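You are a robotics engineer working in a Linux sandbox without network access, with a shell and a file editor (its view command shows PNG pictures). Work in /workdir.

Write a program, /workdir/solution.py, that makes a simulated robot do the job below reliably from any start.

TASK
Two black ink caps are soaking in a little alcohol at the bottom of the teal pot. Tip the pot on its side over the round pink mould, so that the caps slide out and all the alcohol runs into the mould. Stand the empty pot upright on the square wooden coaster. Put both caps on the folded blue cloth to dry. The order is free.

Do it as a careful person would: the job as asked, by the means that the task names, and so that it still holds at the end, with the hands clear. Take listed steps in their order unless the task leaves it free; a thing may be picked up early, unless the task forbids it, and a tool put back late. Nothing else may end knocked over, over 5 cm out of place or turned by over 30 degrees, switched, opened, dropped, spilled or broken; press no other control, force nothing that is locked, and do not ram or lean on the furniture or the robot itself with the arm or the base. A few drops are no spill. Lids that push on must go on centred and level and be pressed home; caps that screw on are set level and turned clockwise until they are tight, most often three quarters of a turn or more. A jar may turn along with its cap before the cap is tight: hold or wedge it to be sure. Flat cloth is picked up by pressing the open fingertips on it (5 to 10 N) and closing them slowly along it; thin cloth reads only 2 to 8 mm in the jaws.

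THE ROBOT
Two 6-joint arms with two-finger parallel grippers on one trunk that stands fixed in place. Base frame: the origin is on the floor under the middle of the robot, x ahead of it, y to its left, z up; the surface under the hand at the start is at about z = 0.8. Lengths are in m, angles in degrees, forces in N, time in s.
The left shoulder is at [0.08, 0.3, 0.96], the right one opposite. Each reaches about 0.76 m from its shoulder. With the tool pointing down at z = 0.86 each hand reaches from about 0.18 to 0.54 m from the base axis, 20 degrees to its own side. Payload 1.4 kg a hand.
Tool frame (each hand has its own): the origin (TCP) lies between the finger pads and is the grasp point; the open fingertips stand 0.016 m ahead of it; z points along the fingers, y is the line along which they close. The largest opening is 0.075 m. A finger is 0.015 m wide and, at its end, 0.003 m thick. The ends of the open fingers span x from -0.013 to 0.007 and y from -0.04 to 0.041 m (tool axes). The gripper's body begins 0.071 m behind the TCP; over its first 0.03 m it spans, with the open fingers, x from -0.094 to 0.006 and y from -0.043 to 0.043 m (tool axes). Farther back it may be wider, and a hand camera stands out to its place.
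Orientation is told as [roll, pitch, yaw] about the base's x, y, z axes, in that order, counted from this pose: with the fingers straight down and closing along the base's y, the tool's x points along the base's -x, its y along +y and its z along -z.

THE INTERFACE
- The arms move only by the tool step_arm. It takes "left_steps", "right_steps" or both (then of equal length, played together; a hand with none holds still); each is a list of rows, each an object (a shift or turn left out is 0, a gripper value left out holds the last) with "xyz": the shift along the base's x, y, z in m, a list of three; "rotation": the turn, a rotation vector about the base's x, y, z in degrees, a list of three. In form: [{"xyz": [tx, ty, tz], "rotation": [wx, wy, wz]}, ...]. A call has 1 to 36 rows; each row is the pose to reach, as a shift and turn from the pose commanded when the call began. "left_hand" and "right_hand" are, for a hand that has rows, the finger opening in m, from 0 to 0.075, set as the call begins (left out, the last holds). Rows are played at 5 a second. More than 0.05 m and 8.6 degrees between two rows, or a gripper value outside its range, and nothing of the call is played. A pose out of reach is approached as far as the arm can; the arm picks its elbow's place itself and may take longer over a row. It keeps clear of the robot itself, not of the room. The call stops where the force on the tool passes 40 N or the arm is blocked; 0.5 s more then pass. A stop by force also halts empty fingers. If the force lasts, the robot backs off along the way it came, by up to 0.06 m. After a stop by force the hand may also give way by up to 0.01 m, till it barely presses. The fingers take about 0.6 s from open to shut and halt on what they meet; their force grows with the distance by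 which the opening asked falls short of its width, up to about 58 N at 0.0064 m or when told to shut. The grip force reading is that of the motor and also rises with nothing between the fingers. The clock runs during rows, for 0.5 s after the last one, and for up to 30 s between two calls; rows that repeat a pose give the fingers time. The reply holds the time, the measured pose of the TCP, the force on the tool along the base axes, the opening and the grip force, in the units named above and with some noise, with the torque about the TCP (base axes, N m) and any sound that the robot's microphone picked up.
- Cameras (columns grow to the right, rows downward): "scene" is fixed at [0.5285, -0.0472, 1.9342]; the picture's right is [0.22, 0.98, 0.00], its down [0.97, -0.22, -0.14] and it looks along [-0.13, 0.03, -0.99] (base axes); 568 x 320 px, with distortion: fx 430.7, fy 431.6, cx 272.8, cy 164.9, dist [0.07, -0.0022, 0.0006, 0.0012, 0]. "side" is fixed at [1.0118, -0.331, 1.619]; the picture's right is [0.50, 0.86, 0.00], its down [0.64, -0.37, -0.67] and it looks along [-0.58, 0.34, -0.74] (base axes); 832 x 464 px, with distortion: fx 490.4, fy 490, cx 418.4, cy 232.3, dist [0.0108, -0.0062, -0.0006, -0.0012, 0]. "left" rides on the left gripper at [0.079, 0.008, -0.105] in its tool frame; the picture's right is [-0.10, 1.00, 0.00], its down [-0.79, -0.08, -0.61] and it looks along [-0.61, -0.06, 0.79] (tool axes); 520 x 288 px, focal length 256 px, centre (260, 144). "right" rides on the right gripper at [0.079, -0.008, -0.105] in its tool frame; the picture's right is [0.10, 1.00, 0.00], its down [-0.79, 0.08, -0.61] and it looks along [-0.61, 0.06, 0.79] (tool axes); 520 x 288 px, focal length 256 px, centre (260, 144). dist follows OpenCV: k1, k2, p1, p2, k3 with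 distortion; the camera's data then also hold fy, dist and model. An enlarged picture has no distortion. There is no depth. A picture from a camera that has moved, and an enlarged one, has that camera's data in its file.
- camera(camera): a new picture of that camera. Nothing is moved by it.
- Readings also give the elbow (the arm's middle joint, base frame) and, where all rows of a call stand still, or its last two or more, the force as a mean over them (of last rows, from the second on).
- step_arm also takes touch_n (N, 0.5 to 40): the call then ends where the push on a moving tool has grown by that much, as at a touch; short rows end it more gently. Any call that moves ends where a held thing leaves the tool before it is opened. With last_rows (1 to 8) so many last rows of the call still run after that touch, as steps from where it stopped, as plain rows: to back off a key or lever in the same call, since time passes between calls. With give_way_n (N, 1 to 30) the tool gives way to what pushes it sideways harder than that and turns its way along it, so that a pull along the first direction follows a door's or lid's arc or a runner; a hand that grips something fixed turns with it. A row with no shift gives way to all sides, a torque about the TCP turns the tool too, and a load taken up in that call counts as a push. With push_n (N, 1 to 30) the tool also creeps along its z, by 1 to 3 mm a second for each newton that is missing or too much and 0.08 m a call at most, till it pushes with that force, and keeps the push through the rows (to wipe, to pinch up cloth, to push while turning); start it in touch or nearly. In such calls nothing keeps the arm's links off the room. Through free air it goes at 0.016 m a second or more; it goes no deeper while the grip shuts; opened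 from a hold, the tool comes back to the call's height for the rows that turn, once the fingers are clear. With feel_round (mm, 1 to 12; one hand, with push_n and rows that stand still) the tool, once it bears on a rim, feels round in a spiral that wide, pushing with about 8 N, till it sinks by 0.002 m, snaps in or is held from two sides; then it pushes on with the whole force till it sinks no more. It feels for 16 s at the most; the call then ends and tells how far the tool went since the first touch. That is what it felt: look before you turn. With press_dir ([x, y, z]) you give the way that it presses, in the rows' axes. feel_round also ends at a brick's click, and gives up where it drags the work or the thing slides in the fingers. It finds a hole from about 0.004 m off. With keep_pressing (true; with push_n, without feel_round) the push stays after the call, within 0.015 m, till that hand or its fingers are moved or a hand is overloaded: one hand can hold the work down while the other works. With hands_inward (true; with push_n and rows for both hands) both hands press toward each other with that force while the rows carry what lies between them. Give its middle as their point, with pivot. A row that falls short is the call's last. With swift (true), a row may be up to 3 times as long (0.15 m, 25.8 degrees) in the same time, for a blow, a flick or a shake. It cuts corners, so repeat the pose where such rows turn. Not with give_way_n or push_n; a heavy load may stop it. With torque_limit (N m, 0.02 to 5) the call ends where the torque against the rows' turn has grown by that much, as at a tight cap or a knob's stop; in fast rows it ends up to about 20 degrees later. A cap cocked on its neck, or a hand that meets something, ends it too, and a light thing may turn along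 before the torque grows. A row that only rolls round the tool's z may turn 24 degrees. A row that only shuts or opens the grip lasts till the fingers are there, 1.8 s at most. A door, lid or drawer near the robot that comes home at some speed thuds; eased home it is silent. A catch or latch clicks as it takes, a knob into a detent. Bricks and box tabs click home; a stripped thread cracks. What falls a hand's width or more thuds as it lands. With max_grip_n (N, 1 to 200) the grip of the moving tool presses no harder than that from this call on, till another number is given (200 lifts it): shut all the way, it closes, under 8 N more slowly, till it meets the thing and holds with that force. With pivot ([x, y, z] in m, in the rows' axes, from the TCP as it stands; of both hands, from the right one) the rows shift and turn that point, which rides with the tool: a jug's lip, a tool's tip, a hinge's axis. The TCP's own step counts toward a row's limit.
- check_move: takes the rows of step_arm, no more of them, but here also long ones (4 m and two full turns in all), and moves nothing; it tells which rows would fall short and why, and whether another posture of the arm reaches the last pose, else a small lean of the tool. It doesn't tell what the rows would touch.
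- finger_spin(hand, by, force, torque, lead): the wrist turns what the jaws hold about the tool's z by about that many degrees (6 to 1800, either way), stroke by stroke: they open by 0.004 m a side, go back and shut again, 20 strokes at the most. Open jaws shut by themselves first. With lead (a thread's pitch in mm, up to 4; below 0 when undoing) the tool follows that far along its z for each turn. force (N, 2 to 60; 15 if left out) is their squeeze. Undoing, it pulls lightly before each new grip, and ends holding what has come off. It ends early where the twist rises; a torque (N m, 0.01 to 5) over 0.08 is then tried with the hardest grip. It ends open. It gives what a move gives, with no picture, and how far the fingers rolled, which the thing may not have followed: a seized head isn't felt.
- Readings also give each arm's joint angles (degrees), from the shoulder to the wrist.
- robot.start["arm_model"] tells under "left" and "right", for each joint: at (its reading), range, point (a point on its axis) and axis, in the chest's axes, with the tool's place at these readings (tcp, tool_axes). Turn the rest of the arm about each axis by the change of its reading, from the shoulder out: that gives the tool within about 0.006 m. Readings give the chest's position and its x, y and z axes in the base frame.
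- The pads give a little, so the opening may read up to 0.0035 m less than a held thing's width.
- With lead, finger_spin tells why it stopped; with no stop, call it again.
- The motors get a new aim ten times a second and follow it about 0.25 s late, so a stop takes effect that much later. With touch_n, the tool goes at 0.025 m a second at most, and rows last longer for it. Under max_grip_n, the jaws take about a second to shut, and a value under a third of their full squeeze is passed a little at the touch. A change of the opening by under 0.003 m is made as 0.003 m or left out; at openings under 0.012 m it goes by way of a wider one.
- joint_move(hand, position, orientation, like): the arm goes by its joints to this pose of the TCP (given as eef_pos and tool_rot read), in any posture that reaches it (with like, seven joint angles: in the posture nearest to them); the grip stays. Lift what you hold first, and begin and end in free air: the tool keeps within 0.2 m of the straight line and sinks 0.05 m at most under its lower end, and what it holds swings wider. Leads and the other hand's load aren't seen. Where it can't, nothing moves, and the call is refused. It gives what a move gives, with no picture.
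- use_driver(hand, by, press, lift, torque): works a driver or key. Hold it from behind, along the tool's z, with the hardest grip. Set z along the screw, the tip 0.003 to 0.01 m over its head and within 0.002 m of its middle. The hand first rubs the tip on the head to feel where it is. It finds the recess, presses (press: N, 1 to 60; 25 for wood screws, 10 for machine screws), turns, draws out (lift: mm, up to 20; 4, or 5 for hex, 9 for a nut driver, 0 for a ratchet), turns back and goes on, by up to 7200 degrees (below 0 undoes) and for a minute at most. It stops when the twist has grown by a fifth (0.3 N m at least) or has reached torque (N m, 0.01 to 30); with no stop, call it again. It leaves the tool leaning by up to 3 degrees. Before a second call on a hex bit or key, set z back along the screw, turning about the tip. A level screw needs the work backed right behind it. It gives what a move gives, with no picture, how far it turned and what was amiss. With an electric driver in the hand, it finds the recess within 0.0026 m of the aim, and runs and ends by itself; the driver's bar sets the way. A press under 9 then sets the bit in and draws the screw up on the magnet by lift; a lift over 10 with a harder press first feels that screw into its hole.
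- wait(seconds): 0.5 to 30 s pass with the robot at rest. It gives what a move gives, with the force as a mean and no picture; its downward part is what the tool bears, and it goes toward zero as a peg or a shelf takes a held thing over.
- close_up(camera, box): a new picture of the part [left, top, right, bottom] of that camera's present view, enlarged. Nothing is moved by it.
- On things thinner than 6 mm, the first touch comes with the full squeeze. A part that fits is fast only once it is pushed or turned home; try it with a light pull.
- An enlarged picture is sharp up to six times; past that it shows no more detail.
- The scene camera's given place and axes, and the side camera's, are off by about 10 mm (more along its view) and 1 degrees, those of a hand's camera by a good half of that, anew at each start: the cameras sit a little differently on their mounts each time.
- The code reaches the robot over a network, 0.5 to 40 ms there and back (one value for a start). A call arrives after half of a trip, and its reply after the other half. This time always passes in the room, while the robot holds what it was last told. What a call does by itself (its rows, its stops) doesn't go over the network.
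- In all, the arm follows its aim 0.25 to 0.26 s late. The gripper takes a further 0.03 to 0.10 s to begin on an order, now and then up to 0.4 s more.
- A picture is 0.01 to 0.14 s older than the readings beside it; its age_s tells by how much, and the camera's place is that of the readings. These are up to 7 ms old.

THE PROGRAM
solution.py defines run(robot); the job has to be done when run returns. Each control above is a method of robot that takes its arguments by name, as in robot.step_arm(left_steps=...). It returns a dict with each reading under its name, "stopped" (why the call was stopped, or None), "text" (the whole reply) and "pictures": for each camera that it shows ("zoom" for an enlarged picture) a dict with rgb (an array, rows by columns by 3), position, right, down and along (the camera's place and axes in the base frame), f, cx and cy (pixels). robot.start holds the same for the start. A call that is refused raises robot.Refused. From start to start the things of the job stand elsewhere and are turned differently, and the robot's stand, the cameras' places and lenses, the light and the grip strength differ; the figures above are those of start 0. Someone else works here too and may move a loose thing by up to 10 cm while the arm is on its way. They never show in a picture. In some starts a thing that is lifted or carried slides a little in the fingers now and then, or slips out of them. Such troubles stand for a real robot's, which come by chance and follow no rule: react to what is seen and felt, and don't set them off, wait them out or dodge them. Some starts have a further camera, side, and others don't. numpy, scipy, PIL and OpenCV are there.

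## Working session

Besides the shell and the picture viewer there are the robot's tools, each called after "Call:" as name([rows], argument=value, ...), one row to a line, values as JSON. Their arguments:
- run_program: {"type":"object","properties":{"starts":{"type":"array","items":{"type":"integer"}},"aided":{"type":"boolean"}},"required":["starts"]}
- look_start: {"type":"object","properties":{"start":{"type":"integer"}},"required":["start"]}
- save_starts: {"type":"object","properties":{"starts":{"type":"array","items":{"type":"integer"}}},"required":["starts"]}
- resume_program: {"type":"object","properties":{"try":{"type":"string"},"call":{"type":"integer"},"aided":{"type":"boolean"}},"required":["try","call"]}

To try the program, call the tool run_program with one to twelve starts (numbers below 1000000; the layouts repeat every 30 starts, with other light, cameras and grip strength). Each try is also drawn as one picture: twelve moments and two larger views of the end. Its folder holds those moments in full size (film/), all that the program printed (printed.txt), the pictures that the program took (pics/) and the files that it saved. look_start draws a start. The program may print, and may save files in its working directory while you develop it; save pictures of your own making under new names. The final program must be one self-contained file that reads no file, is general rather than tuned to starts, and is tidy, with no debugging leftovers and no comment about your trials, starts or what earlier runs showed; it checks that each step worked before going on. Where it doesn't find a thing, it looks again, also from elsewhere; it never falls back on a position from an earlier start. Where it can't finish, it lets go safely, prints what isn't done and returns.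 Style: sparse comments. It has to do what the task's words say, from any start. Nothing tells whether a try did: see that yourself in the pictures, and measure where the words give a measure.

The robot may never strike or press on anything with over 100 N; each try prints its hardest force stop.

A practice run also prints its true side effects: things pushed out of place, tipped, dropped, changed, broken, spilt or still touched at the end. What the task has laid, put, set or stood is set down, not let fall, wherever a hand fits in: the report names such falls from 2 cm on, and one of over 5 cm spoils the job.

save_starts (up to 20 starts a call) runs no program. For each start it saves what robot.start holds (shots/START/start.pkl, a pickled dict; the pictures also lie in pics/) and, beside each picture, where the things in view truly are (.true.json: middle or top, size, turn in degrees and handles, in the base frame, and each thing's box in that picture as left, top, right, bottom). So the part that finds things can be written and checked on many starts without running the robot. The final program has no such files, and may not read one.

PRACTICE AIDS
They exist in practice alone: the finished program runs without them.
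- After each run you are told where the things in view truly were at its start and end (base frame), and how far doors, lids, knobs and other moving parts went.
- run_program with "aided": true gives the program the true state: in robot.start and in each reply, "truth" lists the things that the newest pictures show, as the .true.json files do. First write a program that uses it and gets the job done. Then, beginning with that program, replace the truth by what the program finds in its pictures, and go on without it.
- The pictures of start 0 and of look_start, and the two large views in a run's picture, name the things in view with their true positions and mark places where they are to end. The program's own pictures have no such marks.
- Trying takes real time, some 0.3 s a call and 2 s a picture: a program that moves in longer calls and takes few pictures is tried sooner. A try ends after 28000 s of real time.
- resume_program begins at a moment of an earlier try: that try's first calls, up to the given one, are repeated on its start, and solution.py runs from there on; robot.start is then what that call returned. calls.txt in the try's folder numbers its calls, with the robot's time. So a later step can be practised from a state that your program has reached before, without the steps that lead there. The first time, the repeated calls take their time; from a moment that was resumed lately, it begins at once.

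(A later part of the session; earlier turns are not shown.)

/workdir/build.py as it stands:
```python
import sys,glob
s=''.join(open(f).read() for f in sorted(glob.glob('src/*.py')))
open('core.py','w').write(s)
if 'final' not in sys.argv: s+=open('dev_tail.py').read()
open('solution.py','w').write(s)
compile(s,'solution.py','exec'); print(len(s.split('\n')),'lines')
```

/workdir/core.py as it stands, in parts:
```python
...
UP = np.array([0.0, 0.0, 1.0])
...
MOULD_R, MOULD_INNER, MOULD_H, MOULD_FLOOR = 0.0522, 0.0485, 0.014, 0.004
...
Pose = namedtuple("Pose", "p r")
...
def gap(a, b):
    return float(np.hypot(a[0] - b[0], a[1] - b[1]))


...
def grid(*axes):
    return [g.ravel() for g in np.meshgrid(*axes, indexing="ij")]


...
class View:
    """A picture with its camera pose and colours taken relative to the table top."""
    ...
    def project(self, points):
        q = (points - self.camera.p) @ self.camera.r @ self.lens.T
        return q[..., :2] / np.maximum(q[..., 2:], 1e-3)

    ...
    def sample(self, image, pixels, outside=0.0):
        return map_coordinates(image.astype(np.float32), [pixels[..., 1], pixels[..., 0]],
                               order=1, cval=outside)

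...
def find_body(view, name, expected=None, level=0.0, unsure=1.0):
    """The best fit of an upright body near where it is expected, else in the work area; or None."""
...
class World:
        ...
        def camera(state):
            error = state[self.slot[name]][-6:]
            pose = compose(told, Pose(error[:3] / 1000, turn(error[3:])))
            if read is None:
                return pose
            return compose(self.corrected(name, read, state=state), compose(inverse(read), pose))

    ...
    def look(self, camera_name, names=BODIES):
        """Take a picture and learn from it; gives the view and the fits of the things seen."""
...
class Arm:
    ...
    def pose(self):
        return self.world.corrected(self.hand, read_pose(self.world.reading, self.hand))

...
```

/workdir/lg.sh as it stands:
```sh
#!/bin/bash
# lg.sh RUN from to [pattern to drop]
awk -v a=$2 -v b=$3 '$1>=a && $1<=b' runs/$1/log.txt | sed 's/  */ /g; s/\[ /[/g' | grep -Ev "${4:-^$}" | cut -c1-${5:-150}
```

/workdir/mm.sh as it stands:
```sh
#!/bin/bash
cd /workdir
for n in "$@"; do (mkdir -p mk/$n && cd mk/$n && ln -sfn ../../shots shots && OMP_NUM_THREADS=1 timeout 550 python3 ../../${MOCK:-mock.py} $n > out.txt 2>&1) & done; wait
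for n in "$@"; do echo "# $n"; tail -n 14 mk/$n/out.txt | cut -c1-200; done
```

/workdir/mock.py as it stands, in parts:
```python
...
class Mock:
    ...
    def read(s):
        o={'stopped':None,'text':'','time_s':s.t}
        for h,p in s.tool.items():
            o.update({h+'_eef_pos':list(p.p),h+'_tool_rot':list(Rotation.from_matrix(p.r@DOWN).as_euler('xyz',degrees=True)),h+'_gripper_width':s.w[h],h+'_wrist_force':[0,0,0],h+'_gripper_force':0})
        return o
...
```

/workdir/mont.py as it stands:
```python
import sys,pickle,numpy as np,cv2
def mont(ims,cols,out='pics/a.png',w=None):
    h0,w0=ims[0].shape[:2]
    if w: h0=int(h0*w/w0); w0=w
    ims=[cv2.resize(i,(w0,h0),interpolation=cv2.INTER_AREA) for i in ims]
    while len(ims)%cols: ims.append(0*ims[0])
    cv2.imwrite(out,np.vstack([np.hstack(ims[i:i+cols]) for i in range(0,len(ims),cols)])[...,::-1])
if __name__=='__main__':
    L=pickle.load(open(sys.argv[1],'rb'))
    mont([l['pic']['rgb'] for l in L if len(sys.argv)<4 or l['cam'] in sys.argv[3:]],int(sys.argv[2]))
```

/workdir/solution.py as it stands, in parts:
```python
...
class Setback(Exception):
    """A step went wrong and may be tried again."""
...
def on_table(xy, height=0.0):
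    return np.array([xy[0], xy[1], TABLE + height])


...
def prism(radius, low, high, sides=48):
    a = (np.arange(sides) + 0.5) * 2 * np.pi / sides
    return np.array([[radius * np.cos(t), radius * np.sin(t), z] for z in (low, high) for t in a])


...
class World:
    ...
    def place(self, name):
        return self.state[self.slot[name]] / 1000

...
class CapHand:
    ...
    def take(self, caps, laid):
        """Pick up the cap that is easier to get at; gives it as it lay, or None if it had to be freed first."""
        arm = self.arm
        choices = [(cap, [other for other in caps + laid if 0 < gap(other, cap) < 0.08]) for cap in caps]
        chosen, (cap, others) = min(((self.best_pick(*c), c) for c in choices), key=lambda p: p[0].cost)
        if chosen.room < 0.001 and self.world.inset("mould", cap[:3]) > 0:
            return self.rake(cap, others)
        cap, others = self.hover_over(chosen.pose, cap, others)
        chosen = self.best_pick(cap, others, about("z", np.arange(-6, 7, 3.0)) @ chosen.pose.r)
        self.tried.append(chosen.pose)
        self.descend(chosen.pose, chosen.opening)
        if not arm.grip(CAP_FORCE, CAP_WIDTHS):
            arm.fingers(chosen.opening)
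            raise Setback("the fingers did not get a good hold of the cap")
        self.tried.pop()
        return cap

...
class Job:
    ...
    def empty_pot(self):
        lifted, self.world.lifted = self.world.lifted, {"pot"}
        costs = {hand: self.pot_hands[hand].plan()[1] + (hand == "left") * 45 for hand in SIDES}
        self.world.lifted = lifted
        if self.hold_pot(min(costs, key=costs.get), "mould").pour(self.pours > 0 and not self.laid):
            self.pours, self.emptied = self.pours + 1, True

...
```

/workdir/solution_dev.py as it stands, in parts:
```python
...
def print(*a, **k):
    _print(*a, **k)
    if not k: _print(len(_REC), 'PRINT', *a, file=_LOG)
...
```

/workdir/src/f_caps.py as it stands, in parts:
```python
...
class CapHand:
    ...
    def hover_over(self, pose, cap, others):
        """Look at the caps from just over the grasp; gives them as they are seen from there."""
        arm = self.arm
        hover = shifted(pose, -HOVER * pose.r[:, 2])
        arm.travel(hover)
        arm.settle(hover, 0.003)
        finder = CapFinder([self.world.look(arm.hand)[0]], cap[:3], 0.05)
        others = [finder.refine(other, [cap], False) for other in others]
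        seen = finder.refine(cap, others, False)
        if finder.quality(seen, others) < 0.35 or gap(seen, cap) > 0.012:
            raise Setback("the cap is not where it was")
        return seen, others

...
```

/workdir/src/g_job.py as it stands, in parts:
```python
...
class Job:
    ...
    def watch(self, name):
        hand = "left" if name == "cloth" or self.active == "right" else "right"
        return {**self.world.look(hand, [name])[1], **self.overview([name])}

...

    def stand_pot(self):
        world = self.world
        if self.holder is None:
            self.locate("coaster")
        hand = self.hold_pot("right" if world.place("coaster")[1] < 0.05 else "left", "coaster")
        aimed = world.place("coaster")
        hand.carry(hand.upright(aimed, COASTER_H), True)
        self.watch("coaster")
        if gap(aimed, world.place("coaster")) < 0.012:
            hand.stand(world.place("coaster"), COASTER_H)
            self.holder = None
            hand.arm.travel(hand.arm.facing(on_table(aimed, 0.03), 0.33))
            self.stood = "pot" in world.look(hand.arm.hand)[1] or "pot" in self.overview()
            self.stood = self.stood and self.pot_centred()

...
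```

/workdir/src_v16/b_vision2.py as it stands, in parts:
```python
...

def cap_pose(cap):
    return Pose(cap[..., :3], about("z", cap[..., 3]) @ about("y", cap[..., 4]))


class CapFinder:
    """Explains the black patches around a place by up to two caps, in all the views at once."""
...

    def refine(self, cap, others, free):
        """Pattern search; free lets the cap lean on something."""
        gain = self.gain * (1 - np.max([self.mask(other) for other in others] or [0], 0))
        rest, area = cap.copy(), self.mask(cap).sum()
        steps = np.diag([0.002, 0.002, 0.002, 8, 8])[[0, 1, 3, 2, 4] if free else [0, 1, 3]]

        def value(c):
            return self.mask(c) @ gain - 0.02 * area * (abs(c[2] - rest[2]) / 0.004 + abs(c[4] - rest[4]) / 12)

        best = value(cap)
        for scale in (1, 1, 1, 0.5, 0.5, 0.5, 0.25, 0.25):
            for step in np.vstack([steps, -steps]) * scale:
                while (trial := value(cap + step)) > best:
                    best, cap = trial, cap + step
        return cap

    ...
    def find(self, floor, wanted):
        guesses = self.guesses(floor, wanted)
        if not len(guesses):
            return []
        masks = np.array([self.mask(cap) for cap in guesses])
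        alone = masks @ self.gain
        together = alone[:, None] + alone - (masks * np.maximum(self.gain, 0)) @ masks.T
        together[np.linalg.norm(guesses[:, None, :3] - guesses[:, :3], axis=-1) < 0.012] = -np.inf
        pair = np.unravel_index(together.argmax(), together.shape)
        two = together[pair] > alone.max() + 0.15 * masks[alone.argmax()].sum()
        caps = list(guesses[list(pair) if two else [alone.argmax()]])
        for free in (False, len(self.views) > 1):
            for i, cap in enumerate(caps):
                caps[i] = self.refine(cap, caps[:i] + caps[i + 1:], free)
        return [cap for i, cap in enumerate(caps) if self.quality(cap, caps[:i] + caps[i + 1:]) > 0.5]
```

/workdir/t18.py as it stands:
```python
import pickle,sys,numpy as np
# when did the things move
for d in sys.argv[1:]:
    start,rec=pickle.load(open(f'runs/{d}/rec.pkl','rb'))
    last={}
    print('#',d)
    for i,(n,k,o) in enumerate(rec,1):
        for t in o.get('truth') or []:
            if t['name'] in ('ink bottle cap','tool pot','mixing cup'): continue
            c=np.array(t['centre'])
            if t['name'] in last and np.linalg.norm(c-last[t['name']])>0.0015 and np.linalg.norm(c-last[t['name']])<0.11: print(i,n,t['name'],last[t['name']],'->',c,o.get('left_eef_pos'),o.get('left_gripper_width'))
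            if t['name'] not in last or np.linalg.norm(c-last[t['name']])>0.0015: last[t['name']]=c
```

```bash
cd /workdir && python3 - <<'E'
def sub(f,a,b):
    s=open(f).read(); assert s.count(a)==1,(f,a,s.count(a)); open(f,'w').write(s.replace(a,b))
sub('src/b_vision2.py','''    def refine(self, cap, others, free):
        """Pattern search; free lets the cap lean on something."""
''','''    def refine(self, cap, others, steps):
        """Pattern search for the best cover of the black that the others leave."""
''')
sub('src/b_vision2.py','''        steps = np.diag([0.002, 0.002, 0.002, 8, 8])[[0, 1, 3, 2, 4] if free else [0, 1, 3]]
''','')
sub('src/b_vision2.py','''        for free in (False, len(self.views) > 1):
            for i, cap in enumerate(caps):
                caps[i] = self.refine(cap, caps[:i] + caps[i + 1:], free)
''','''        for steps in (CAP_STEPS[:3], CAP_STEPS):
            for i, cap in enumerate(caps):
                caps[i] = self.refine(cap, caps[:i] + caps[i + 1:], steps)
''')
sub('src/b_vision2.py','''

def cap_pose(cap):''','''CAP_STEPS = np.diag([0.002, 0.002, 0.002, 8, 8])[[0, 1, 3, 2, 4]]


def cap_pose(cap):''')
sub('src/f_caps.py','''        finder = CapFinder([self.world.look(arm.hand)[0]], cap[:3], 0.05)
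        others = [finder.refine(other, [cap], False) for other in others]
        seen = finder.refine(cap, others, False)
''','''        view = self.world.look(arm.hand)[0]
        finder = CapFinder([view], cap[:3], 0.05)
        # One picture tells nothing along its line of sight, so the caps are only shifted across it.
        across = np.linalg.svd([cap[:3] - view.camera.p])[2][1:] @ np.eye(3, 5) * 0.002
        others = [finder.refine(other, [cap], across) for other in others]
        seen = finder.refine(cap, others, across)
''')
sub('src/f_caps.py','''gap(seen, cap) > 0.012:''','''np.linalg.norm(seen - cap) > 0.01:''')
E
sed -n 1,14p src/b_vision2.py; python3 build.py && MOCK=mock2.py ./mm.sh e11 g14 2>&1 | cut -c1-140
```

```text
# A cap is (x, y, z, yaw, tilt): the place of its middle and the way its nozzle points.
CAP_PARTS = [prism(CAP_R, 0, CAP_SKIRT, 14) - UP * CAP_H / 2,
             np.vstack([prism(NOZZLE_R, CAP_SKIRT, CAP_SKIRT, 5), prism(CAP_TIP_R, CAP_H, CAP_H, 8)]) - UP * CAP_H / 2]
CAP_RESTS = ([(0.0096, yaw, 105.0) for yaw in range(0, 360, 20)] + [(CAP_H / 2, 0, 0.0)]
             + [(0.02, yaw, 28.0) for yaw in range(0, 360, 60)])
CAP_STEPS = np.diag([0.002, 0.002, 0.002, 8, 8])[[0, 1, 3, 2, 4]]


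def cap_pose(cap):
    return Pose(cap[..., :3], about("z", cap[..., 3]) @ about("y", cap[..., 4]))


1480 lines
# e11
  mock: pot left -4 mm up, from coaster 0
  EVENT mould 69
Setback: the cap is not where it was.
  mock: cap0 left 16 mm up on level 0.02
  mock: cap1 left 17 mm up on level 0.02
Done.
calls 137 time 262 caps from cloth [22, 35] pot 0
# g14
  mock: pot left -4 mm up, from coaster 2
  EVENT slip 85
  mock: cap0 left 47 mm up on level 0
Setback: something slipped out of the left hand.
  mock: cap1 left 9 mm up on level 0.02
  mock: cap0 left 9 mm up on level 0.02
Done.
calls 168 time 329 caps from cloth [20, 33] pot 2
```

```bash
cd /workdir && python3 build.py && sed -i 's/(hand == "left") \* 45/(hand == "left") * -4500/; s/if chosen.room < 0.001 and/if not self.__dict__.setdefault("raked", []) and not self.raked.append(1) and/' solution.py && grep -n '4500\|raked' solution.py
```

```text
1480 lines
1108:        if not self.__dict__.setdefault("raked", []) and not self.raked.append(1) and self.world.inset("mould", cap[:3]) > 0:
1273:        costs = {hand: self.pot_hands[hand].plan()[1] + (hand == "left") * -4500 for hand in SIDES}
```

Call:
run_program(starts=[26,27,12], aided=true)

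```text
start 26: the program ran to its end; ended at 506 s after 314 calls; force stops 0; side effects: none; picture: runs/018_start26/film.png
truly, at the start (base frame, m): tool pot middle [0.48, -0.05, 0.837], turned -90.0 degrees; coaster mould middle [0.395, 0.104, 0.807], turned 62.0 degrees; wooden coaster middle [0.392, -0.193, 0.806], turned -149.0 degrees; ink bottle cap middle [0.48, -0.063, 0.821], turned -90.0 degrees; folded cleaning cloth middle [0.379, 0.292, 0.81], turned 82.0 degrees; ink bottle cap middle [0.48, -0.037, 0.821], turned -90.0 degrees; ink bottle cap middle [0.615, -0.346, 0.873], turned -86.0 degrees; white ink bottle middle [0.615, -0.346, 0.843], turned -86.0 degrees; mixing cup middle [0.615, 0.37, 0.833], turned -94.0 degrees; ink bottle cap middle [0.611, -0.401, 0.873], turned -71.0 degrees; teal ink bottle middle [0.611, -0.401, 0.843], turned -71.0 degrees; ink bottle cap middle [0.611, -0.458, 0.873], turned -70.0 degrees; blue ink bottle middle [0.611, -0.458, 0.843], turned -70.0 degrees; mixing cup middle [0.625, 0.455, 0.833], turned -108.0 degrees; ink bottle cap middle [0.613, -0.519, 0.873], turned -89.0 degrees; purple ink bottle middle [0.613, -0.519, 0.843], turned -89.0 degrees
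truly, at the end (base frame, m): tool pot middle [0.395, -0.185, 0.849], turned -118.0 degrees; coaster mould middle [0.395, 0.104, 0.807], turned 62.0 degrees; wooden coaster middle [0.392, -0.193, 0.806], turned -149.0 degrees; ink bottle cap middle [0.378, 0.315, 0.829], turned 167.0 degrees; folded cleaning cloth middle [0.379, 0.292, 0.81], turned 82.0 degrees; ink bottle cap middle [0.388, 0.257, 0.829], turned 112.0 degrees; ink bottle cap middle [0.611, -0.458, 0.873], turned -70.0 degrees; ink bottle cap middle [0.611, -0.401, 0.873], turned -71.0 degrees; mixing cup middle [0.615, 0.37, 0.833], turned -94.0 degrees; mixing cup middle [0.625, 0.455, 0.833], turned -108.0 degrees; ink bottle cap middle [0.613, -0.519, 0.873], turned -89.0 degrees; blue ink bottle middle [0.611, -0.458, 0.843], turned -70.0 degrees; teal ink bottle middle [0.611, -0.401, 0.843], turned -71.0 degrees; ink bottle cap middle [0.615, -0.346, 0.873], turned -86.0 degrees; ink bottle cap middle [0.612, -0.576, 0.873], turned -106.0 degrees; purple ink bottle middle [0.613, -0.519, 0.843], turned -89.0 degrees
truly, parts that move: drive socket turns from 0 (shut) to 360 (open) degrees: 0 at the start, 0 to 0 on the way, 0 at the end; turner switch turns from -12 (shut) to 12 (open) degrees: -12 at the start, -12 to -12 on the way, -12 at the end
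Done.

start 27: the program ran to its end; ended at 525 s after 319 calls; force stops 0; side effects: none; picture: runs/018_start27/film.png
truly, at the start (base frame, m): tool pot middle [0.43, -0.05, 0.837], turned -90.0 degrees; coaster mould middle [0.479, 0.091, 0.807], turned -176.0 degrees; wooden coaster middle [0.456, -0.195, 0.806], turned 23.0 degrees; folded cleaning cloth middle [0.417, 0.284, 0.81], turned -177.0 degrees; ink bottle cap middle [0.43, -0.037, 0.821], turned -90.0 degrees; ink bottle cap middle [0.565, -0.346, 0.873], turned -86.0 degrees; white ink bottle middle [0.565, -0.346, 0.843], turned -86.0 degrees; mixing cup middle [0.565, 0.37, 0.833], turned -94.0 degrees; ink bottle cap middle [0.561, -0.401, 0.873], turned -71.0 degrees; teal ink bottle middle [0.561, -0.401, 0.843], turned -71.0 degrees; ink bottle cap middle [0.561, -0.458, 0.873], turned -70.0 degrees; blue ink bottle middle [0.561, -0.458, 0.843], turned -70.0 degrees; mixing cup middle [0.575, 0.455, 0.833], turned -108.0 degrees; red ink bottle middle [0.647, -0.373, 0.843], turned -89.0 degrees; ink bottle cap middle [0.563, -0.519, 0.873], turned -89.0 degrees; ink bottle cap middle [0.646, -0.429, 0.873], turned -69.0 degrees
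truly, at the end (base frame, m): tool pot middle [0.462, -0.192, 0.849], turned -112.0 degrees; coaster mould middle [0.479, 0.091, 0.807], turned -176.0 degrees; wooden coaster middle [0.456, -0.195, 0.806], turned 23.0 degrees; ink bottle cap middle [0.428, 0.247, 0.829], turned 63.0 degrees; folded cleaning cloth middle [0.417, 0.284, 0.81], turned -177.0 degrees; ink bottle cap middle [0.413, 0.307, 0.829], turned 78.0 degrees; ink bottle cap middle [0.561, -0.458, 0.873], turned -70.0 degrees; ink bottle cap middle [0.561, -0.401, 0.873], turned -71.0 degrees; mixing cup middle [0.565, 0.37, 0.833], turned -94.0 degrees; mixing cup middle [0.575, 0.455, 0.833], turned -108.0 degrees; ink bottle cap middle [0.563, -0.519, 0.873], turned -89.0 degrees; blue ink bottle middle [0.561, -0.458, 0.843], turned -70.0 degrees; teal ink bottle middle [0.561, -0.401, 0.843], turned -71.0 degrees; ink bottle cap middle [0.565, -0.346, 0.873], turned -86.0 degrees; ink bottle cap middle [0.562, -0.576, 0.873], turned -106.0 degrees; purple ink bottle middle [0.563, -0.519, 0.843], turned -89.0 degrees
truly, parts that move: drive socket turns from 0 (shut) to 360 (open) degrees: 0 at the start, 0 to 0 on the way, 0 at the end; turner switch turns from -12 (shut) to 12 (open) degrees: -12 at the start, -12 to -12 on the way, -12 at the end
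Done.

start 12: the program ran to its end; ended at 548 s after 331 calls; force stops 0; side effects: none; picture: runs/018_start12/film.png
truly, at the start (base frame, m): tool pot middle [0.53, -0.05, 0.837], turned -90.0 degrees; coaster mould middle [0.556, 0.093, 0.807], turned -8.0 degrees; wooden coaster middle [0.52, -0.182, 0.806], turned -86.0 degrees; ink bottle cap middle [0.53, -0.063, 0.821], turned -90.0 degrees; folded cleaning cloth middle [0.477, 0.307, 0.81], turned 162.0 degrees; ink bottle cap middle [0.53, -0.037, 0.821], turned -90.0 degrees; ink bottle cap middle [0.665, -0.346, 0.873], turned -86.0 degrees; white ink bottle middle [0.665, -0.346, 0.843], turned -86.0 degrees; ink bottle cap middle [0.661, -0.401, 0.873], turned -71.0 degrees; mixing cup middle [0.665, 0.37, 0.833], turned -94.0 degrees; teal ink bottle middle [0.661, -0.401, 0.843], turned -71.0 degrees; ink bottle cap middle [0.661, -0.458, 0.873], turned -70.0 degrees; blue ink bottle middle [0.661, -0.458, 0.843], turned -70.0 degrees; mixing cup middle [0.675, 0.455, 0.833], turned -108.0 degrees; ink bottle cap middle [0.663, -0.519, 0.873], turned -89.0 degrees; purple ink bottle middle [0.663, -0.519, 0.843], turned -89.0 degrees
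truly, at the end (base frame, m): tool pot middle [0.524, -0.179, 0.849], turned -100.0 degrees; coaster mould middle [0.566, 0.093, 0.807], turned -10.0 degrees; wooden coaster middle [0.52, -0.182, 0.806], turned -86.0 degrees; ink bottle cap middle [0.467, 0.317, 0.829], turned 19.0 degrees; folded cleaning cloth middle [0.477, 0.307, 0.81], turned 162.0 degrees; ink bottle cap middle [0.497, 0.276, 0.829], turned -147.0 degrees; ink bottle cap middle [0.661, -0.458, 0.873], turned -70.0 degrees; ink bottle cap middle [0.661, -0.401, 0.873], turned -71.0 degrees; mixing cup middle [0.665, 0.37, 0.833], turned -94.0 degrees; mixing cup middle [0.675, 0.455, 0.833], turned -108.0 degrees; ink bottle cap middle [0.663, -0.519, 0.873], turned -89.0 degrees; blue ink bottle middle [0.661, -0.458, 0.843], turned -70.0 degrees; teal ink bottle middle [0.661, -0.401, 0.843], turned -71.0 degrees; ink bottle cap middle [0.665, -0.346, 0.873], turned -86.0 degrees; ink bottle cap middle [0.662, -0.576, 0.873], turned -106.0 degrees; purple ink bottle middle [0.663, -0.519, 0.843], turned -89.0 degrees
truly, parts that move: drive socket turns from 0 (shut) to 360 (open) degrees: 0 at the start, 0 to 0 on the way, 0 at the end; turner switch turns from -12 (shut) to 12 (open) degrees: -12 at the start, -12 to -12 on the way, -12 at the end
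Done.
```

```bash
cd /workdir && python3 t18.py 018_start26 018_start27 018_start12 2>&1 | tail -12; for s in 26 27 12; do echo "# $s"; grep "PRINT\|== cap r\|grip\|SOUND\|caps mould\|plan" runs/018_start$s/log.txt | cut -c1-175 | sed 's/true [0-9]* d \[[^]]*\]//g'; done
```

```text
# 018_start26
# 018_start27
# 018_start12
219 step_arm coaster mould [0.556 0.093 0.807] -> [0.563 0.093 0.807] [0.5708, 0.095, 0.849] 0.04
301 step_arm coaster mould [0.563 0.093 0.807] -> [0.566 0.093 0.807] [0.5983, 0.0864, 0.8468] 0.0205
# 26
37 plan [[0.0, -120.0, 30.0], [42.0, -125.0, 20.0], [72.0, -126.25, 5.0], [93.0, -131.25, 0.0], [115.0, -135.0, 0.0], [127.0, -135.0, 0.0]] 22.3
37 plan [[0.0, -30.0, 15.0], [42.0, -31.25, 15.0], [72.0, -41.25, 13.75], [93.0, -51.25, 3.75], [115.0, -55.0, 0.0], [127.0, -55.0, 0.0]] 22.6
58 grip True 66.6 33.0
60 plan [[0.0, -120.0, 25.0], [42.0, -125.0, 15.0], [72.0, -126.25, 3.75], [93.0, -131.25, 0.0], [115.0, -135.0, 0.0], [127.0, -135.0, 0.0]] 25.9
163 grip True 67.3 33.6
195 caps mould ['[379, 140, 812, 344, 105] ', '[362, 100, 814, 62, 105] '] of [[0.374, 0.091, 0.813], [0.393, 0.129
195 == cap rake 299.8
224 caps mould ['[375, 108, 812, 46, 105] ', '[380, 141, 812, 344, 105] '] of [[0.386, 0.097, 0.813], [0.393, 0.129
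238 grip True 21.6 8.7
270 caps mould ['[380, 140, 813, 344, 105] '] of [[0.378, 0.315, 0.829], [0.393, 0.129, 0.813]]
285 grip True 11.2 17.7
314 PRINT Done.
# 27
37 plan [[0.0, -120.0, 30.0], [42.0, -125.0, 20.0], [72.0, -126.25, 5.0], [93.0, -130.0, 0.0], [115.0, -130.0, 0.0], [127.0, -130.0, 0.0]] 22.1
37 plan [[0.0, -45.0, 35.0], [42.0, -41.25, 31.25], [72.0, -45.0, 30.0], [93.0, -50.0, 25.0], [115.0, -65.0, 8.75], [127.0, -70.0, 0.0]] 27.8
59 grip True 66.9 32.5
61 plan [[0.0, -120.0, 30.0], [42.0, -125.0, 20.0], [72.0, -126.25, 5.0], [93.0, -130.0, 0.0], [115.0, -130.0, 0.0], [127.0, -130.0, 0.0]] 24.4
163 grip True 66.1 32.0
194 caps mould ['[468, 78, 814, -6, 105] ', '[481, 103, 813, 284, 103] '] of [[0.463, 0.067, 0.813], [0.476, 0.092, 0.813
194 == cap rake 295.8
224 caps mould ['[486, 89, 814, 298, 105] ', '[468, 78, 814, -12, 105] '] of [[0.463, 0.065, 0.813], [0.482, 0.078, 0.813
238 grip True 35.5 13.0
273 caps mould ['[467, 77, 814, 348, 105] '] of [[0.463, 0.066, 0.813], [0.413, 0.307, 0.829]]
288 grip True 23.4 12.7
319 PRINT Done.
# 12
38 plan [[0.0, 70.0, -30.0], [42.0, 75.0, -25.0], [72.0, 75.0, -11.25], [93.0, 81.25, -3.75], [115.0, 85.0, 0.0], [127.0, 85.0, 0.0]] 22.8
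38 plan [[0.0, -60.0, 60.0], [42.0, -65.0, 55.0], [72.0, -65.0, 40.0], [93.0, -65.0, 30.0], [115.0, -63.75, 26.25], [127.0, -55.0, 30.0]] 48.9
60 grip True 66.0 32.7
62 plan [[0.0, 60.0, -15.0], [42.0, 61.25, -15.0], [72.0, 71.25, -13.75], [93.0, 81.25, -3.75], [115.0, 85.0, 0.0], [127.0, 85.0, 0.0]] 24.6
167 grip True 67.6 30.6
200 caps mould ['[530, 88, 811, 280, 105] ', '[582, 98, 814, 274, 105] '] of [[0.542, 0.081, 0.813], [0.593, 0.091,
200 == cap rake 307.7
234 caps mould ['[546, 88, 814, 268, 105] ', '[588, 98, 814, 272, 105] '] of [[0.558, 0.082, 0.813], [0.599, 0.091,
251 grip True 20.7 13.9
284 caps mould ['[590, 96, 814, 276, 105] '] of [[0.467, 0.317, 0.829], [0.6, 0.09, 0.813]]
301 grip True 20.5 12.2
331 PRINT Done.
```

View /workdir/runs/018_start12/film.png

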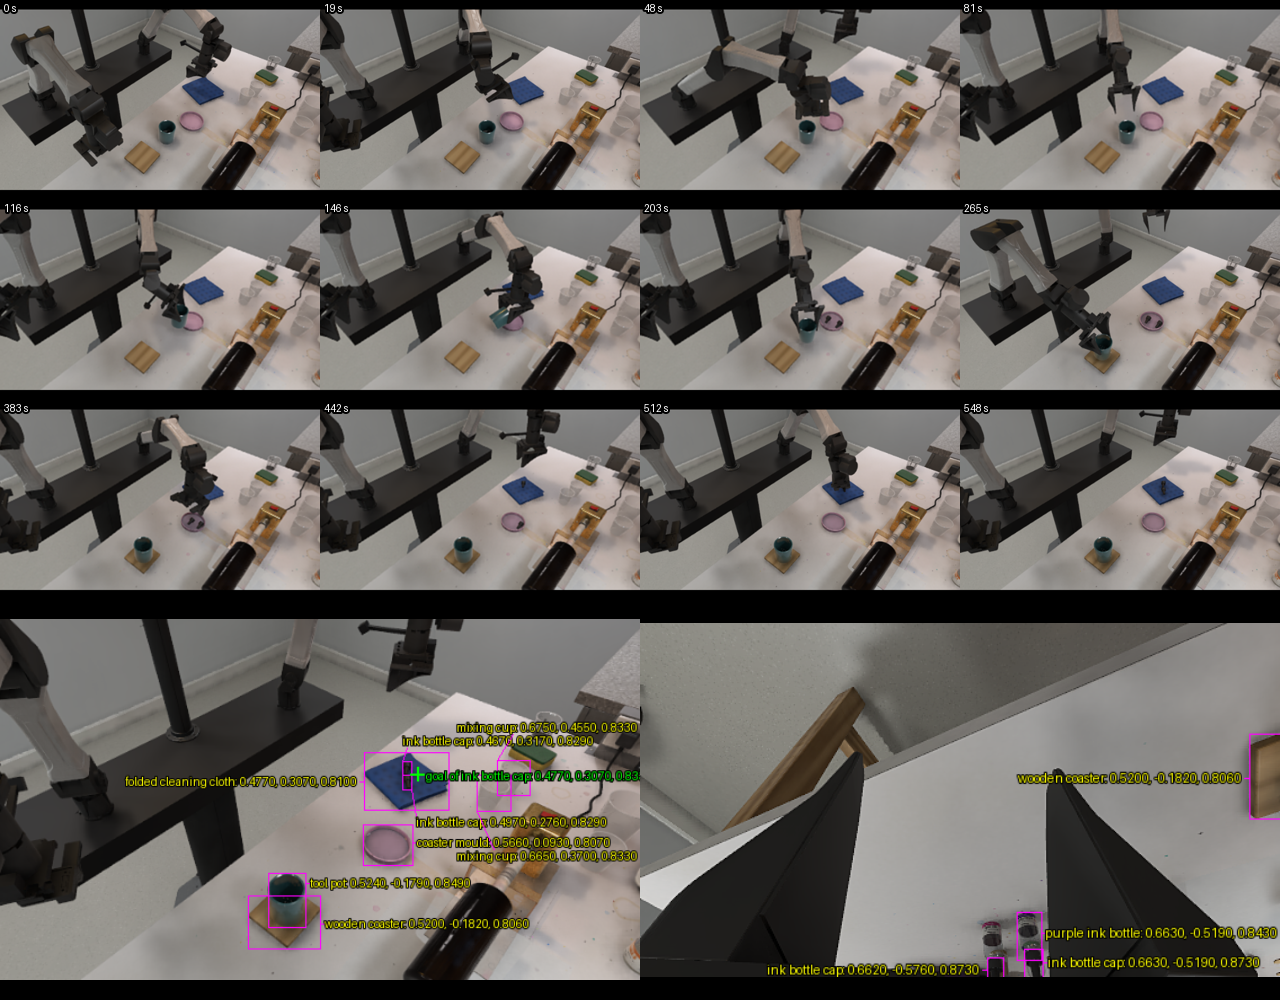

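```bash
cd /workdir && python3 - <<'E'
import pickle,numpy as np,re
from mont import mont
ims=[]
for run in ('016_start21','016_start24'):
    s,rec=pickle.load(open(f'runs/{run}/rec.pkl','rb'))
    L=open(f'runs/{run}/log.txt').read().split('\n')
    r=[int(l.split()[0]) for l in L if '== right' in l][-1]
    idx=[i for i,(n,k,o) in enumerate(rec) if n=='camera']
    before=[i for i in idx if i<r][-1]; after=[i for i in idx if i>r][:4]
    for i in [before]+after:
        c=rec[i][1]['camera']; print(run,i,c)
        if c!='side': ims.append(rec[i][2]['pictures'][c]['rgb'][:288,:520])
mont(ims,4)
E
```

```text
016_start21 109 right
016_start21 126 left
016_start21 127 scene
016_start21 128 side
016_start21 129 right
016_start24 109 right
016_start24 128 left
016_start24 129 scene
016_start24 130 side
016_start24 131 right
```

View /workdir/pics/a.png

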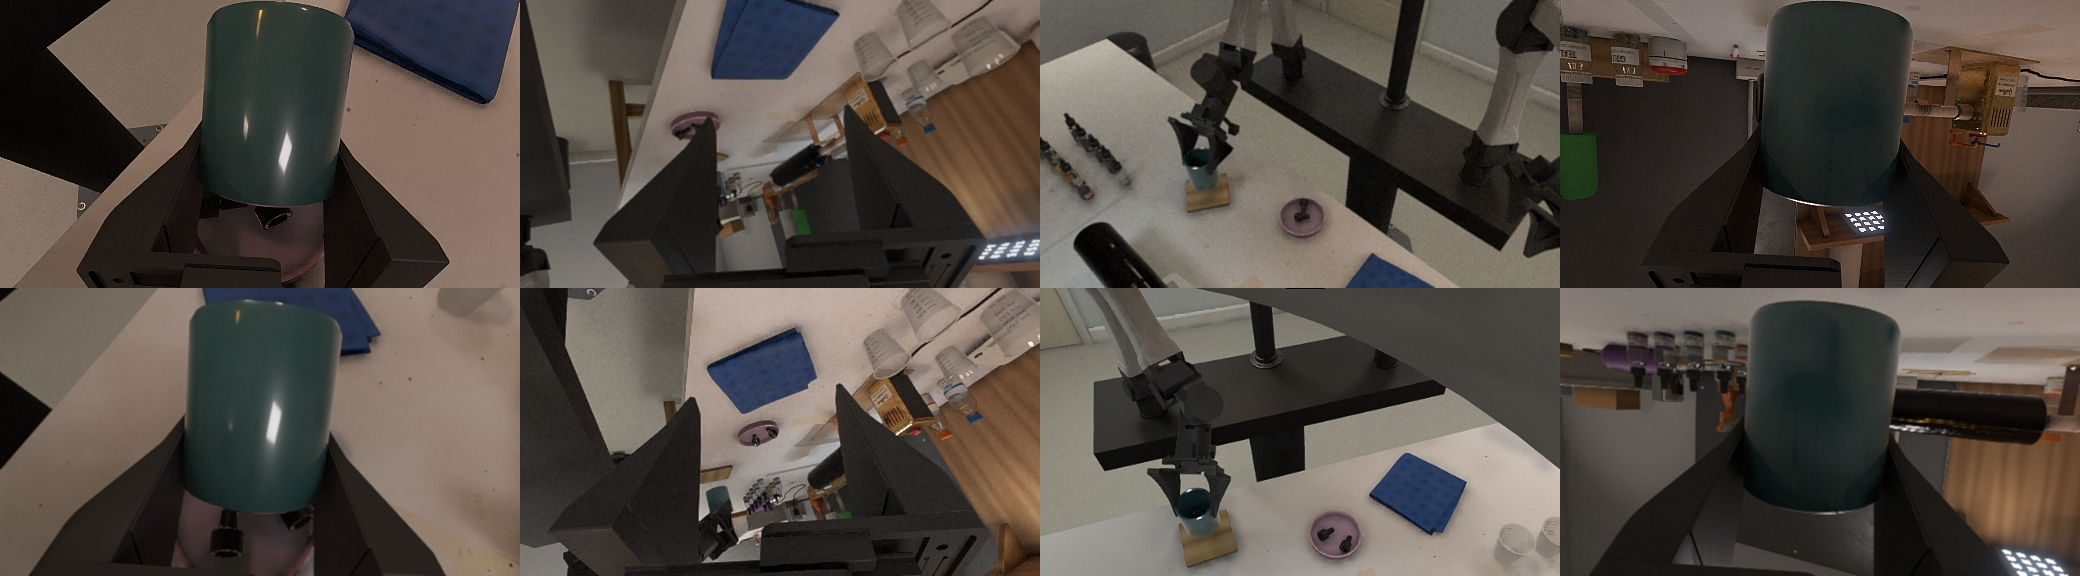

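```bash
cd /workdir && cat > t22.py <<'E'
import pickle,glob,sys
from core import *
x,y=grid(*[np.linspace(-0.04,0.04,21)]*2); D=np.stack([x,y,0*x],1)[np.hypot(x,y)<0.04]
for f in sorted(glob.glob('runs/01[678]_start*')):
    s,rec=pickle.load(open(f+'/rec.pkl','rb'))
    L=open(f+'/log.txt').read().split('\n')
    r=[int(l.split()[0]) for l in L if '== right' in l][-1]
    st=[int(l.split()[0]) for l in L if '== stand' in l][-1]
    out=[]
    for cam in('scene','side'):
        idx=[i for i,(n,k,o) in enumerate(rec) if n=='camera' and k['camera']==cam]
        if not idx: continue
        for i in (idx[0],[i for i in idx if i<st][-1]):
            o=rec[i][2]; v=View(o['pictures'][cam],Pose(*o['_cam']))
            M=[t for t in o['truth'] if t['name']=='coaster mould']
            fit=find_body(v,'mould',np.array(M[0]['centre'][:2]) if M else None)
            if fit is None: out.append('   --    '); continue
            px=v.project(fit.pose.p+UP*MOULD_H+D); l=v.sample(v.light,px)
            out.append(f"{np.mean(l<np.median(l)-0.4):.2f}/{np.mean(v.sample(v.black,px)>0):.2f}")
    print(f[5:],*out)
E
python3 t22.py
```

```text
016_start12 0.00/0.00 0.27/0.25 0.00/0.00 0.22/0.23
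016_start21 0.00/0.00 0.26/0.29 0.04/0.00 0.26/0.27
016_start22 0.00/0.00 0.25/0.27 0.00/0.00 0.23/0.27
016_start23 0.00/0.00 0.25/0.25 0.00/0.00 0.26/0.30
016_start24 0.00/0.00 0.23/0.23 0.00/0.00 0.25/0.27
016_start25 0.00/0.00 0.23/0.24 0.00/0.00 0.23/0.27
016_start26 0.00/0.00 0.24/0.24 0.01/0.00 0.25/0.29
016_start27 0.00/0.00 0.19/0.20 0.00/0.00 0.23/0.23
016_start28 0.00/0.00 0.20/0.20 0.00/0.00 0.25/0.24
016_start29 0.00/0.00 0.27/0.30 0.01/0.00 0.28/0.33
017_start15 0.00/0.00 0.26/0.29
017_start28 0.00/0.00 0.25/0.23
017_start34 0.00/0.00 0.21/0.23
017_start40 0.00/0.00 0.20/0.22
018_start12 0.00/0.00 0.23/0.21 0.00/0.00 0.21/0.20
018_start26 0.00/0.00 0.24/0.25 0.01/0.00 0.23/0.27
018_start27 0.00/0.00 0.26/0.28 0.01/0.00 0.26/0.27
```

```bash
cd /workdir && python3 - <<'E'
def sub(f,a,b):
    s=open(f).read(); assert s.count(a)==1,(f,a,s.count(a)); open(f,'w').write(s.replace(a,b))
sub('src/g_job.py','''    def stand_pot(self):
''','''    def mould_looks_empty(self):
        """Whether the fixed cameras see the mould with nothing black in it."""
        world, shares = self.world, []
        disc = np.vstack([prism(radius, MOULD_H, MOULD_H, 24) for radius in np.linspace(0.005, 0.04, 8)])
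        for camera in world.fixed:
            view, seen = world.look(camera, ["mould"])
            if seen:
                shares.append(np.mean(view.sample(view.black, view.project(on_table(world.place("mould")) + disc)) > 0))
        return bool(shares) and max(shares) < 0.03

    def stand_pot(self):
''')
sub('src/g_job.py','''        self.watch("coaster")
        if gap(aimed, world.place("coaster")) < 0.012:
''','''        if self.pours == 1 and not self.laid and self.mould_looks_empty():
            self.emptied = False
            raise Setback("the caps have not slid out")
        self.watch("coaster")
        if gap(aimed, world.place("coaster")) < 0.012:
''')
E
python3 build.py final && python3 -m pyflakes solution.py; python3 -m pycodestyle --max-line-length=120 solution.py 2>&1 | head; awk 'length>120' solution.py | wc -l
python3 - <<'E'
import ast,re
s=open('/workdir/solution.py').read(); t=ast.parse(s)
names=set()
for n in ast.walk(t):
    if isinstance(n,(ast.FunctionDef,ast.ClassDef)): names.add(n.name)
    if isinstance(n,ast.Name) and isinstance(n.ctx,ast.Store): names.add(n.id)
    if isinstance(n,ast.Attribute) and isinstance(n.ctx,ast.Store): names.add(n.attr)
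    if isinstance(n,ast.arg): names.add(n.arg)
print([n for n in names if len(re.findall(r'\b'+n+r'\b',s))<2])
E
grep -n "#" solution.py
```

```text
1419 lines
python3.13: No module named pycodestyle
0
[]
31:# ---------------------------------------------------------------- geometry
109:# ---------------------------------------------------------------- arm model
181:# ---------------------------------------------------------------- vision
388:# A cap is (x, y, z, yaw, tilt): the place of its middle and the way its nozzle points.
480:# ---------------------------------------------------------------- estimation
486:# Outline blur in pixels, error of the middle in mm, error of the tilt in degrees.
675:# ---------------------------------------------------------------- arm
814:# ---------------------------------------------------------------- the pot
990:# ---------------------------------------------------------------- the caps
994:# Place along the cap from its middle, width there, whether the jaws close along the axis, handicap.
1095:        # One picture tells nothing along its line of sight, so the caps are only shifted across it.
1188:# ---------------------------------------------------------------- the job
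python3.13: No module named pyflakes
```

```bash
cd /workdir && grep -l SOUND runs/01[0-9]_*/log.txt; for f in $(grep -l SOUND runs/01[678]_*/log.txt); do echo $f; grep -B6 -A2 SOUND $f | cut -c1-210; done; grep -h "^[0-9]* hold" runs/016_start2[1-4]/log.txt | awk '{print $0}' | grep -E "tilt (9|10|11|12)[0-9]" | cut -c1-170 | head -12
```

```text
runs/012_start12/log.txt
runs/016_start29/log.txt
runs/016_start29/log.txt
110    mv r 1 [393.5  63.8 846.6] err [-0.3 -0.5 -0.7] 0.1 q [ 65  56  71  52 -45 -90] w 65.3 F [-1.2, -4.5, 0.1]
112 hold True p [11.6 -0.1 73.4] r [ 0.5  5.5 -0.4] tilt 102.9 (103, array([14.9,  1.1, -0.1]), [0.811, 0.921])
113    mv r 1 [391.3  65.6 857.2] err [ 1.  -0.  -0.3] 0.3 q [ 67  58  70  54 -53 -87] w 65.3 F [-1.8, -5.0, -0.6]
114    mv r 1 [389.6  65.7 865.2] err [ 1.  -0.7 -0.7] 0.4 q [ 67  59  70  55 -57 -86] w 65.3 F [-0.2, -6.2, -0.3]
116 hold True p [11.8  0.3 72.8] r [ 0.3  6.5 -0.5] tilt 113.8 (115, array([15.7,  1.5,  0.3]), [0.832, 0.949])
117    mv r 1 [388.7  66.4 874.4] err [ 1.1 -0.   0.7] 0.5 q [ 68  60  68  57 -62 -83] w 65.3 F [0.1, -1.9, -0.3]
118    SOUND heard: thud
118    mv r 1 [386.1  66.1 879.3] err [-0.3 -0.9 -0.3] 0.3 q [ 69  62  67  59 -66 -81] w 65.3 F [0.4, -5.6, 0.1]
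120 hold True p [12.   0.  73.6] r [ 0.3  5.8 -0.5] tilt 123.9 (124, array([16.2,  1.4,  0.4]), [0.848, 0.969])
102 hold True p [ 2.  -0.1 57.5] r [-0.5  1.4 -0. ] tilt 102.1 (101, array([ 1.2, -4. ,  2.6]), [0.809, 0.916])
106 hold True p [ 1.9 -0.2 58. ] r [-0.7  0.5 -0.1] tilt 115.8 (113, array([ 1.2, -4. ,  3.2]), [0.81, 0.926])
110 hold True p [ 2. -0. 58.] r [-0.6  0.2 -0.2] tilt 123.1 (120, array([ 1.1, -4.3,  2.7]), [0.819, 0.938])
103 hold True p [ 2.9  0.4 57.5] r [-0.6  0.9  1. ] tilt 101.3 (101, array([ -0.4, -11.8,   1.1]), [0.814, 0.921])
107 hold True p [ 2.6  0.  58. ] r [-0.8  0.8  1.1] tilt 114.9 (114, array([ -0.2, -11.3,   0.4]), [0.811, 0.927])
111 hold True p [ 2.3  0.7 57.9] r [-1.   0.3  1.2] tilt 123.5 (122, array([ -1.2, -11.8,  -0.1]), [0.827, 0.947])
102 hold True p [ 1.4 -0.  58.2] r [ 0.2 -0.3 -0.2] tilt 102.3 (101, array([-9.7, -2.2,  1.9]), [0.814, 0.916])
106 hold True p [ 1.2 -0.7 58.3] r [ 0.3 -0.3 -0.2] tilt 115.2 (114, array([-9.8, -2.3,  1.8]), [0.813, 0.925])
110 hold True p [ 1.7 -0.2 58.2] r [ 0.4  0.2 -0.2] tilt 122.7 (122, array([-8.9, -3.4,  2.3]), [0.819, 0.935])
101 hold True p [ 0.2  0.5 55.3] r [ 0.2  3.3 -1.2] tilt 102.0 (104, array([-1.9, 10.2,  4.3]), [0.812, 0.912])
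105 hold True p [ 0.2  0.4 55.1] r [ 0.7  2.5 -1.5] tilt 115.8 (117, array([-1.3,  9.3,  5.1]), [0.81, 0.921])
110 hold True p [-0.2  0.6 55.7] r [ 0.6  2.3 -1.7] tilt 123.2 (124, array([-1. ,  9.8,  4.9]), [0.833, 0.945])
```

```bash
cd /workdir && python3 - <<'E'
import glob,re,numpy as np,pickle
for f in sorted(glob.glob('runs/01[0-8]_start*/log.txt')):
    L=open(f).read().split('\n'); out=[]; last=None
    for l in L:
        m=re.match(r'(\d+) hold (\w+) p \[(.*?)\] r \[(.*?)\] tilt (\S+)',l)
        if ' grip ' in l: last=None
        if m:
            p=np.array(m.group(3).split(),float); r=np.array(m.group(4).split(),float)
            if last is not None and (np.linalg.norm(p-last[0])>4 or np.linalg.norm(r-last[1])>4) or m.group(2)=='False': out.append(f"[{m.group(1)} {m.group(2)[0]} tilt {float(m.group(5)):.0f} p {p.round().astype(int)} r {r.round().astype(int)}]")
            last=p,r
    if out: print(f[5:16],*out)
E
./lg.sh 016_start29 58 80 'look|surprise' 170
```

```text
010_start0/ [121 T tilt 7 p [ 0  0 69] r [ 0 13 -1]] [284 T tilt 4 p [ 3 -1 76] r [ 0 19 -1]] [293 T tilt 32 p [ 1 -1 74] r [ 0 15 -1]] [308 T tilt 68 p [ 4 -2 77] r [ 1 20 -1]] [350 T tilt 5 p [ 5 -1 78] r [ 1 26  0]]
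010_start3/ [62 T tilt 5 p [ 5  0 56] r [-1  8  0]] [69 T tilt 36 p [ 0 -2 58] r [1 0 0]]
011_start4/ [112 T tilt 11 p [ 5  0 60] r [ 1 11 -1]]
011_start5/ [62 T tilt 4 p [ 6  0 58] r [0 8 0]] [71 T tilt 35 p [ 2  0 60] r [2 1 0]] [83 T tilt 68 p [ 4  1 59] r [0 5 0]]
011_start6/ [84 T tilt 66 p [ 3  2 57] r [-2  4  1]] [124 T tilt 8 p [ 8  1 57] r [-2 10  1]]
011_start7/ [93 T tilt 110 p [ 0  0 56] r [0 6 1]]
011_start8/ [65 T tilt 4 p [ 2  0 57] r [0 4 0]] [74 T tilt 34 p [ 0  1 58] r [-2 -1  0]] [126 T tilt 6 p [ 5  0 61] r [1 8 0]]
011_start9/ [113 T tilt 3 p [ 2  1 58] r [-1  3  0]]
012_start12 [69 T tilt 29 p [ 3  0 57] r [0 4 0]] [77 T tilt 56 p [ 1  0 59] r [ 1 -1  0]]
012_start15 [177 T tilt 6 p [ 4 -1 58] r [ 0  7 -1]]
016_start22 [81 T tilt 32 p [ 2  0 57] r [0 2 1]]
016_start23 [72 T tilt 8 p [ 0  0 58] r [0 0 0]]
016_start25 [75 T tilt 3 p [-1  0 61] r [0 1 0]]
016_start27 [130 T tilt 6 p [ 3 -1 59] r [0 6 1]]
016_start28 [102 T tilt 96 p [-1  0 57] r [ 0 10  0]] [133 T tilt 7 p [ 3  0 57] r [ 0 15  1]]
016_start29 [76 T tilt 1 p [ 6  2 72] r [-1  6  0]] [87 T tilt 28 p [13  0 72] r [0 7 0]] [142 T tilt 6 p [12  0 73] r [ 1 12  0]]
017_start15 [66 T tilt 4 p [ 6  0 63] r [0 4 0]]
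017_start28 [122 T tilt 3 p [ 4 -1 58] r [ 0  6 -1]]
018_start26 [81 T tilt 26 p [ 4  2 58] r [1 7 0]] [90 T tilt 59 p [-1  2 59] r [1 2 0]] [99 T tilt 79 p [ 3  1 58] r [2 9 1]] [176 T tilt 6 p [ 7  0 65] r [-1  6  0]]
018_start27 [176 T tilt 2 p [ 7  0 72] r [0 4 0]]
58 mv r 6 [445.1 -48.3 858.6] err [0.7 0.2 0.5] 0.2 q [33 21 136 -40 0 0] w 66.8 F [-2.1, -1.6, 0.6]
58 grip True 66.8 30.3
60 hold True p [1.8 -0.2 57.4] r [-0.2 5.5 -0.1] tilt 5.7 (0, array([16.1, 1.1, 0.6]), [0.8, 0.875])
60 == pour 97.7
60 plan [[0.0, 145.0, -30.0], [42.0, 150.0, -20.0], [72.0, 151.25, -5.0], [93.0, 155.0, 0.0], [115.0, 155.0, 0.0], [127.0, 155.0, 0.0]] 27.8
60 == carry 97.7
61 mv r 1 [443.2 -48.8 870.3] err [-6.5 -3.9 -17.1] 3.0 q [33 17 128 -20 0 0] w 65.9 F [-0.2, -0.5, 0.4]
62 mv r 1 [445.6 -49.3 878.1] err [-4.1 -4.4 -9.3] 1.9 q [33 16 128 -20 -1 0] w 65.9 F [1.0, 0.7, -6.1]
63 mv r 1 [449.4 -46.5 885.8] err [-0.3 -1.7 -1.7] 0.6 q [33 16 127 -20 -1 0] w 65.9 F [3.0, 1.8, -5.5]
64 mv r 1 [442.7 -8.2 900.5] err [2.4 4.3 13.1] 3.0 q [29 20 119 -14 29 -17] w 65.9 F [-4.6, -2.3, -1.4]
65 mv r 1 [434.4 19.2 889.6] err [3.8 -0.3 2.1] 0.5 q [28 32 97 16 50 -48] w 65.3 F [-4.1, -1.0, -2.6]
66 mv r 1 [428.9 41.1 891.3] err [5.7 -2. 3.9] 0.6 q [29 49 64 59 57 -82] w 65.3 F [-4.2, -2.8, -0.8]
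67 mv r 1 [427.6 42.9 890.4] err [4.4 -0.2 3. ] 0.7 q [30 49 65 58 58 -81] w 65.3 F [6.8, -0.4, 2.0]
68 mv r 1 [424.5 46. 890.7] err [1.4 2.9 3.3] 1.2 q [30 48 66 56 58 -81] w 65.3 F [7.2, 0.8, 1.3]
69 mv r 1 [424.3 46. 890.5] err [1.1 2.9 3.1] 1.2 q [30 48 67 56 58 -81] w 65.3 F [6.5, 0.7, 3.1]
70 mv r 1 [422.8 46.1 890.4] err [-0.3 3. 3. ] 1.4 q [30 48 66 57 58 -82] w 65.3 F [-1.6, -0.6, 0.4]
71 mv r 1 [423.4 45.9 889.9] err [0.2 2.8 6.4] 0.7 q [30 48 67 56 57 -80] w 65.3 F [0.7, -0.7, 2.9]
76 hold True p [5.5 1.6 72.2] r [-0.6 5.7 -0.2] tilt 0.8 (1, array([11.5, 9.4, 5.2]), [0.813, 0.889])
77 mv r 1 [421.5 45.5 891. ] err [3.3 0.4 -7.2] 0.6 q [30 47 68 55 57 -80] w 65.3 F [6.7, 1.7, 1.1]
78 mv r 1 [417.6 45. 891.5] err [-0.6 -0.1 -6.8] 0.6 q [31 47 68 56 56 -80] w 65.3 F [4.6, 1.3, -1.0]
79 mv r 1 [409. 45.5 892.5] err [-10.5 -2.3 -10.4] 4.2 q [35 45 67 60 44 -83] w 65.3 F [1.1, 1.7, -3.9]
80 mv r 1 [415.1 43.3 898.5] err [-4.3 -4.5 -4.3] 1.9 q [35 44 67 60 42 -85] w 65.3 F [1.6, 1.9, -3.7]
```

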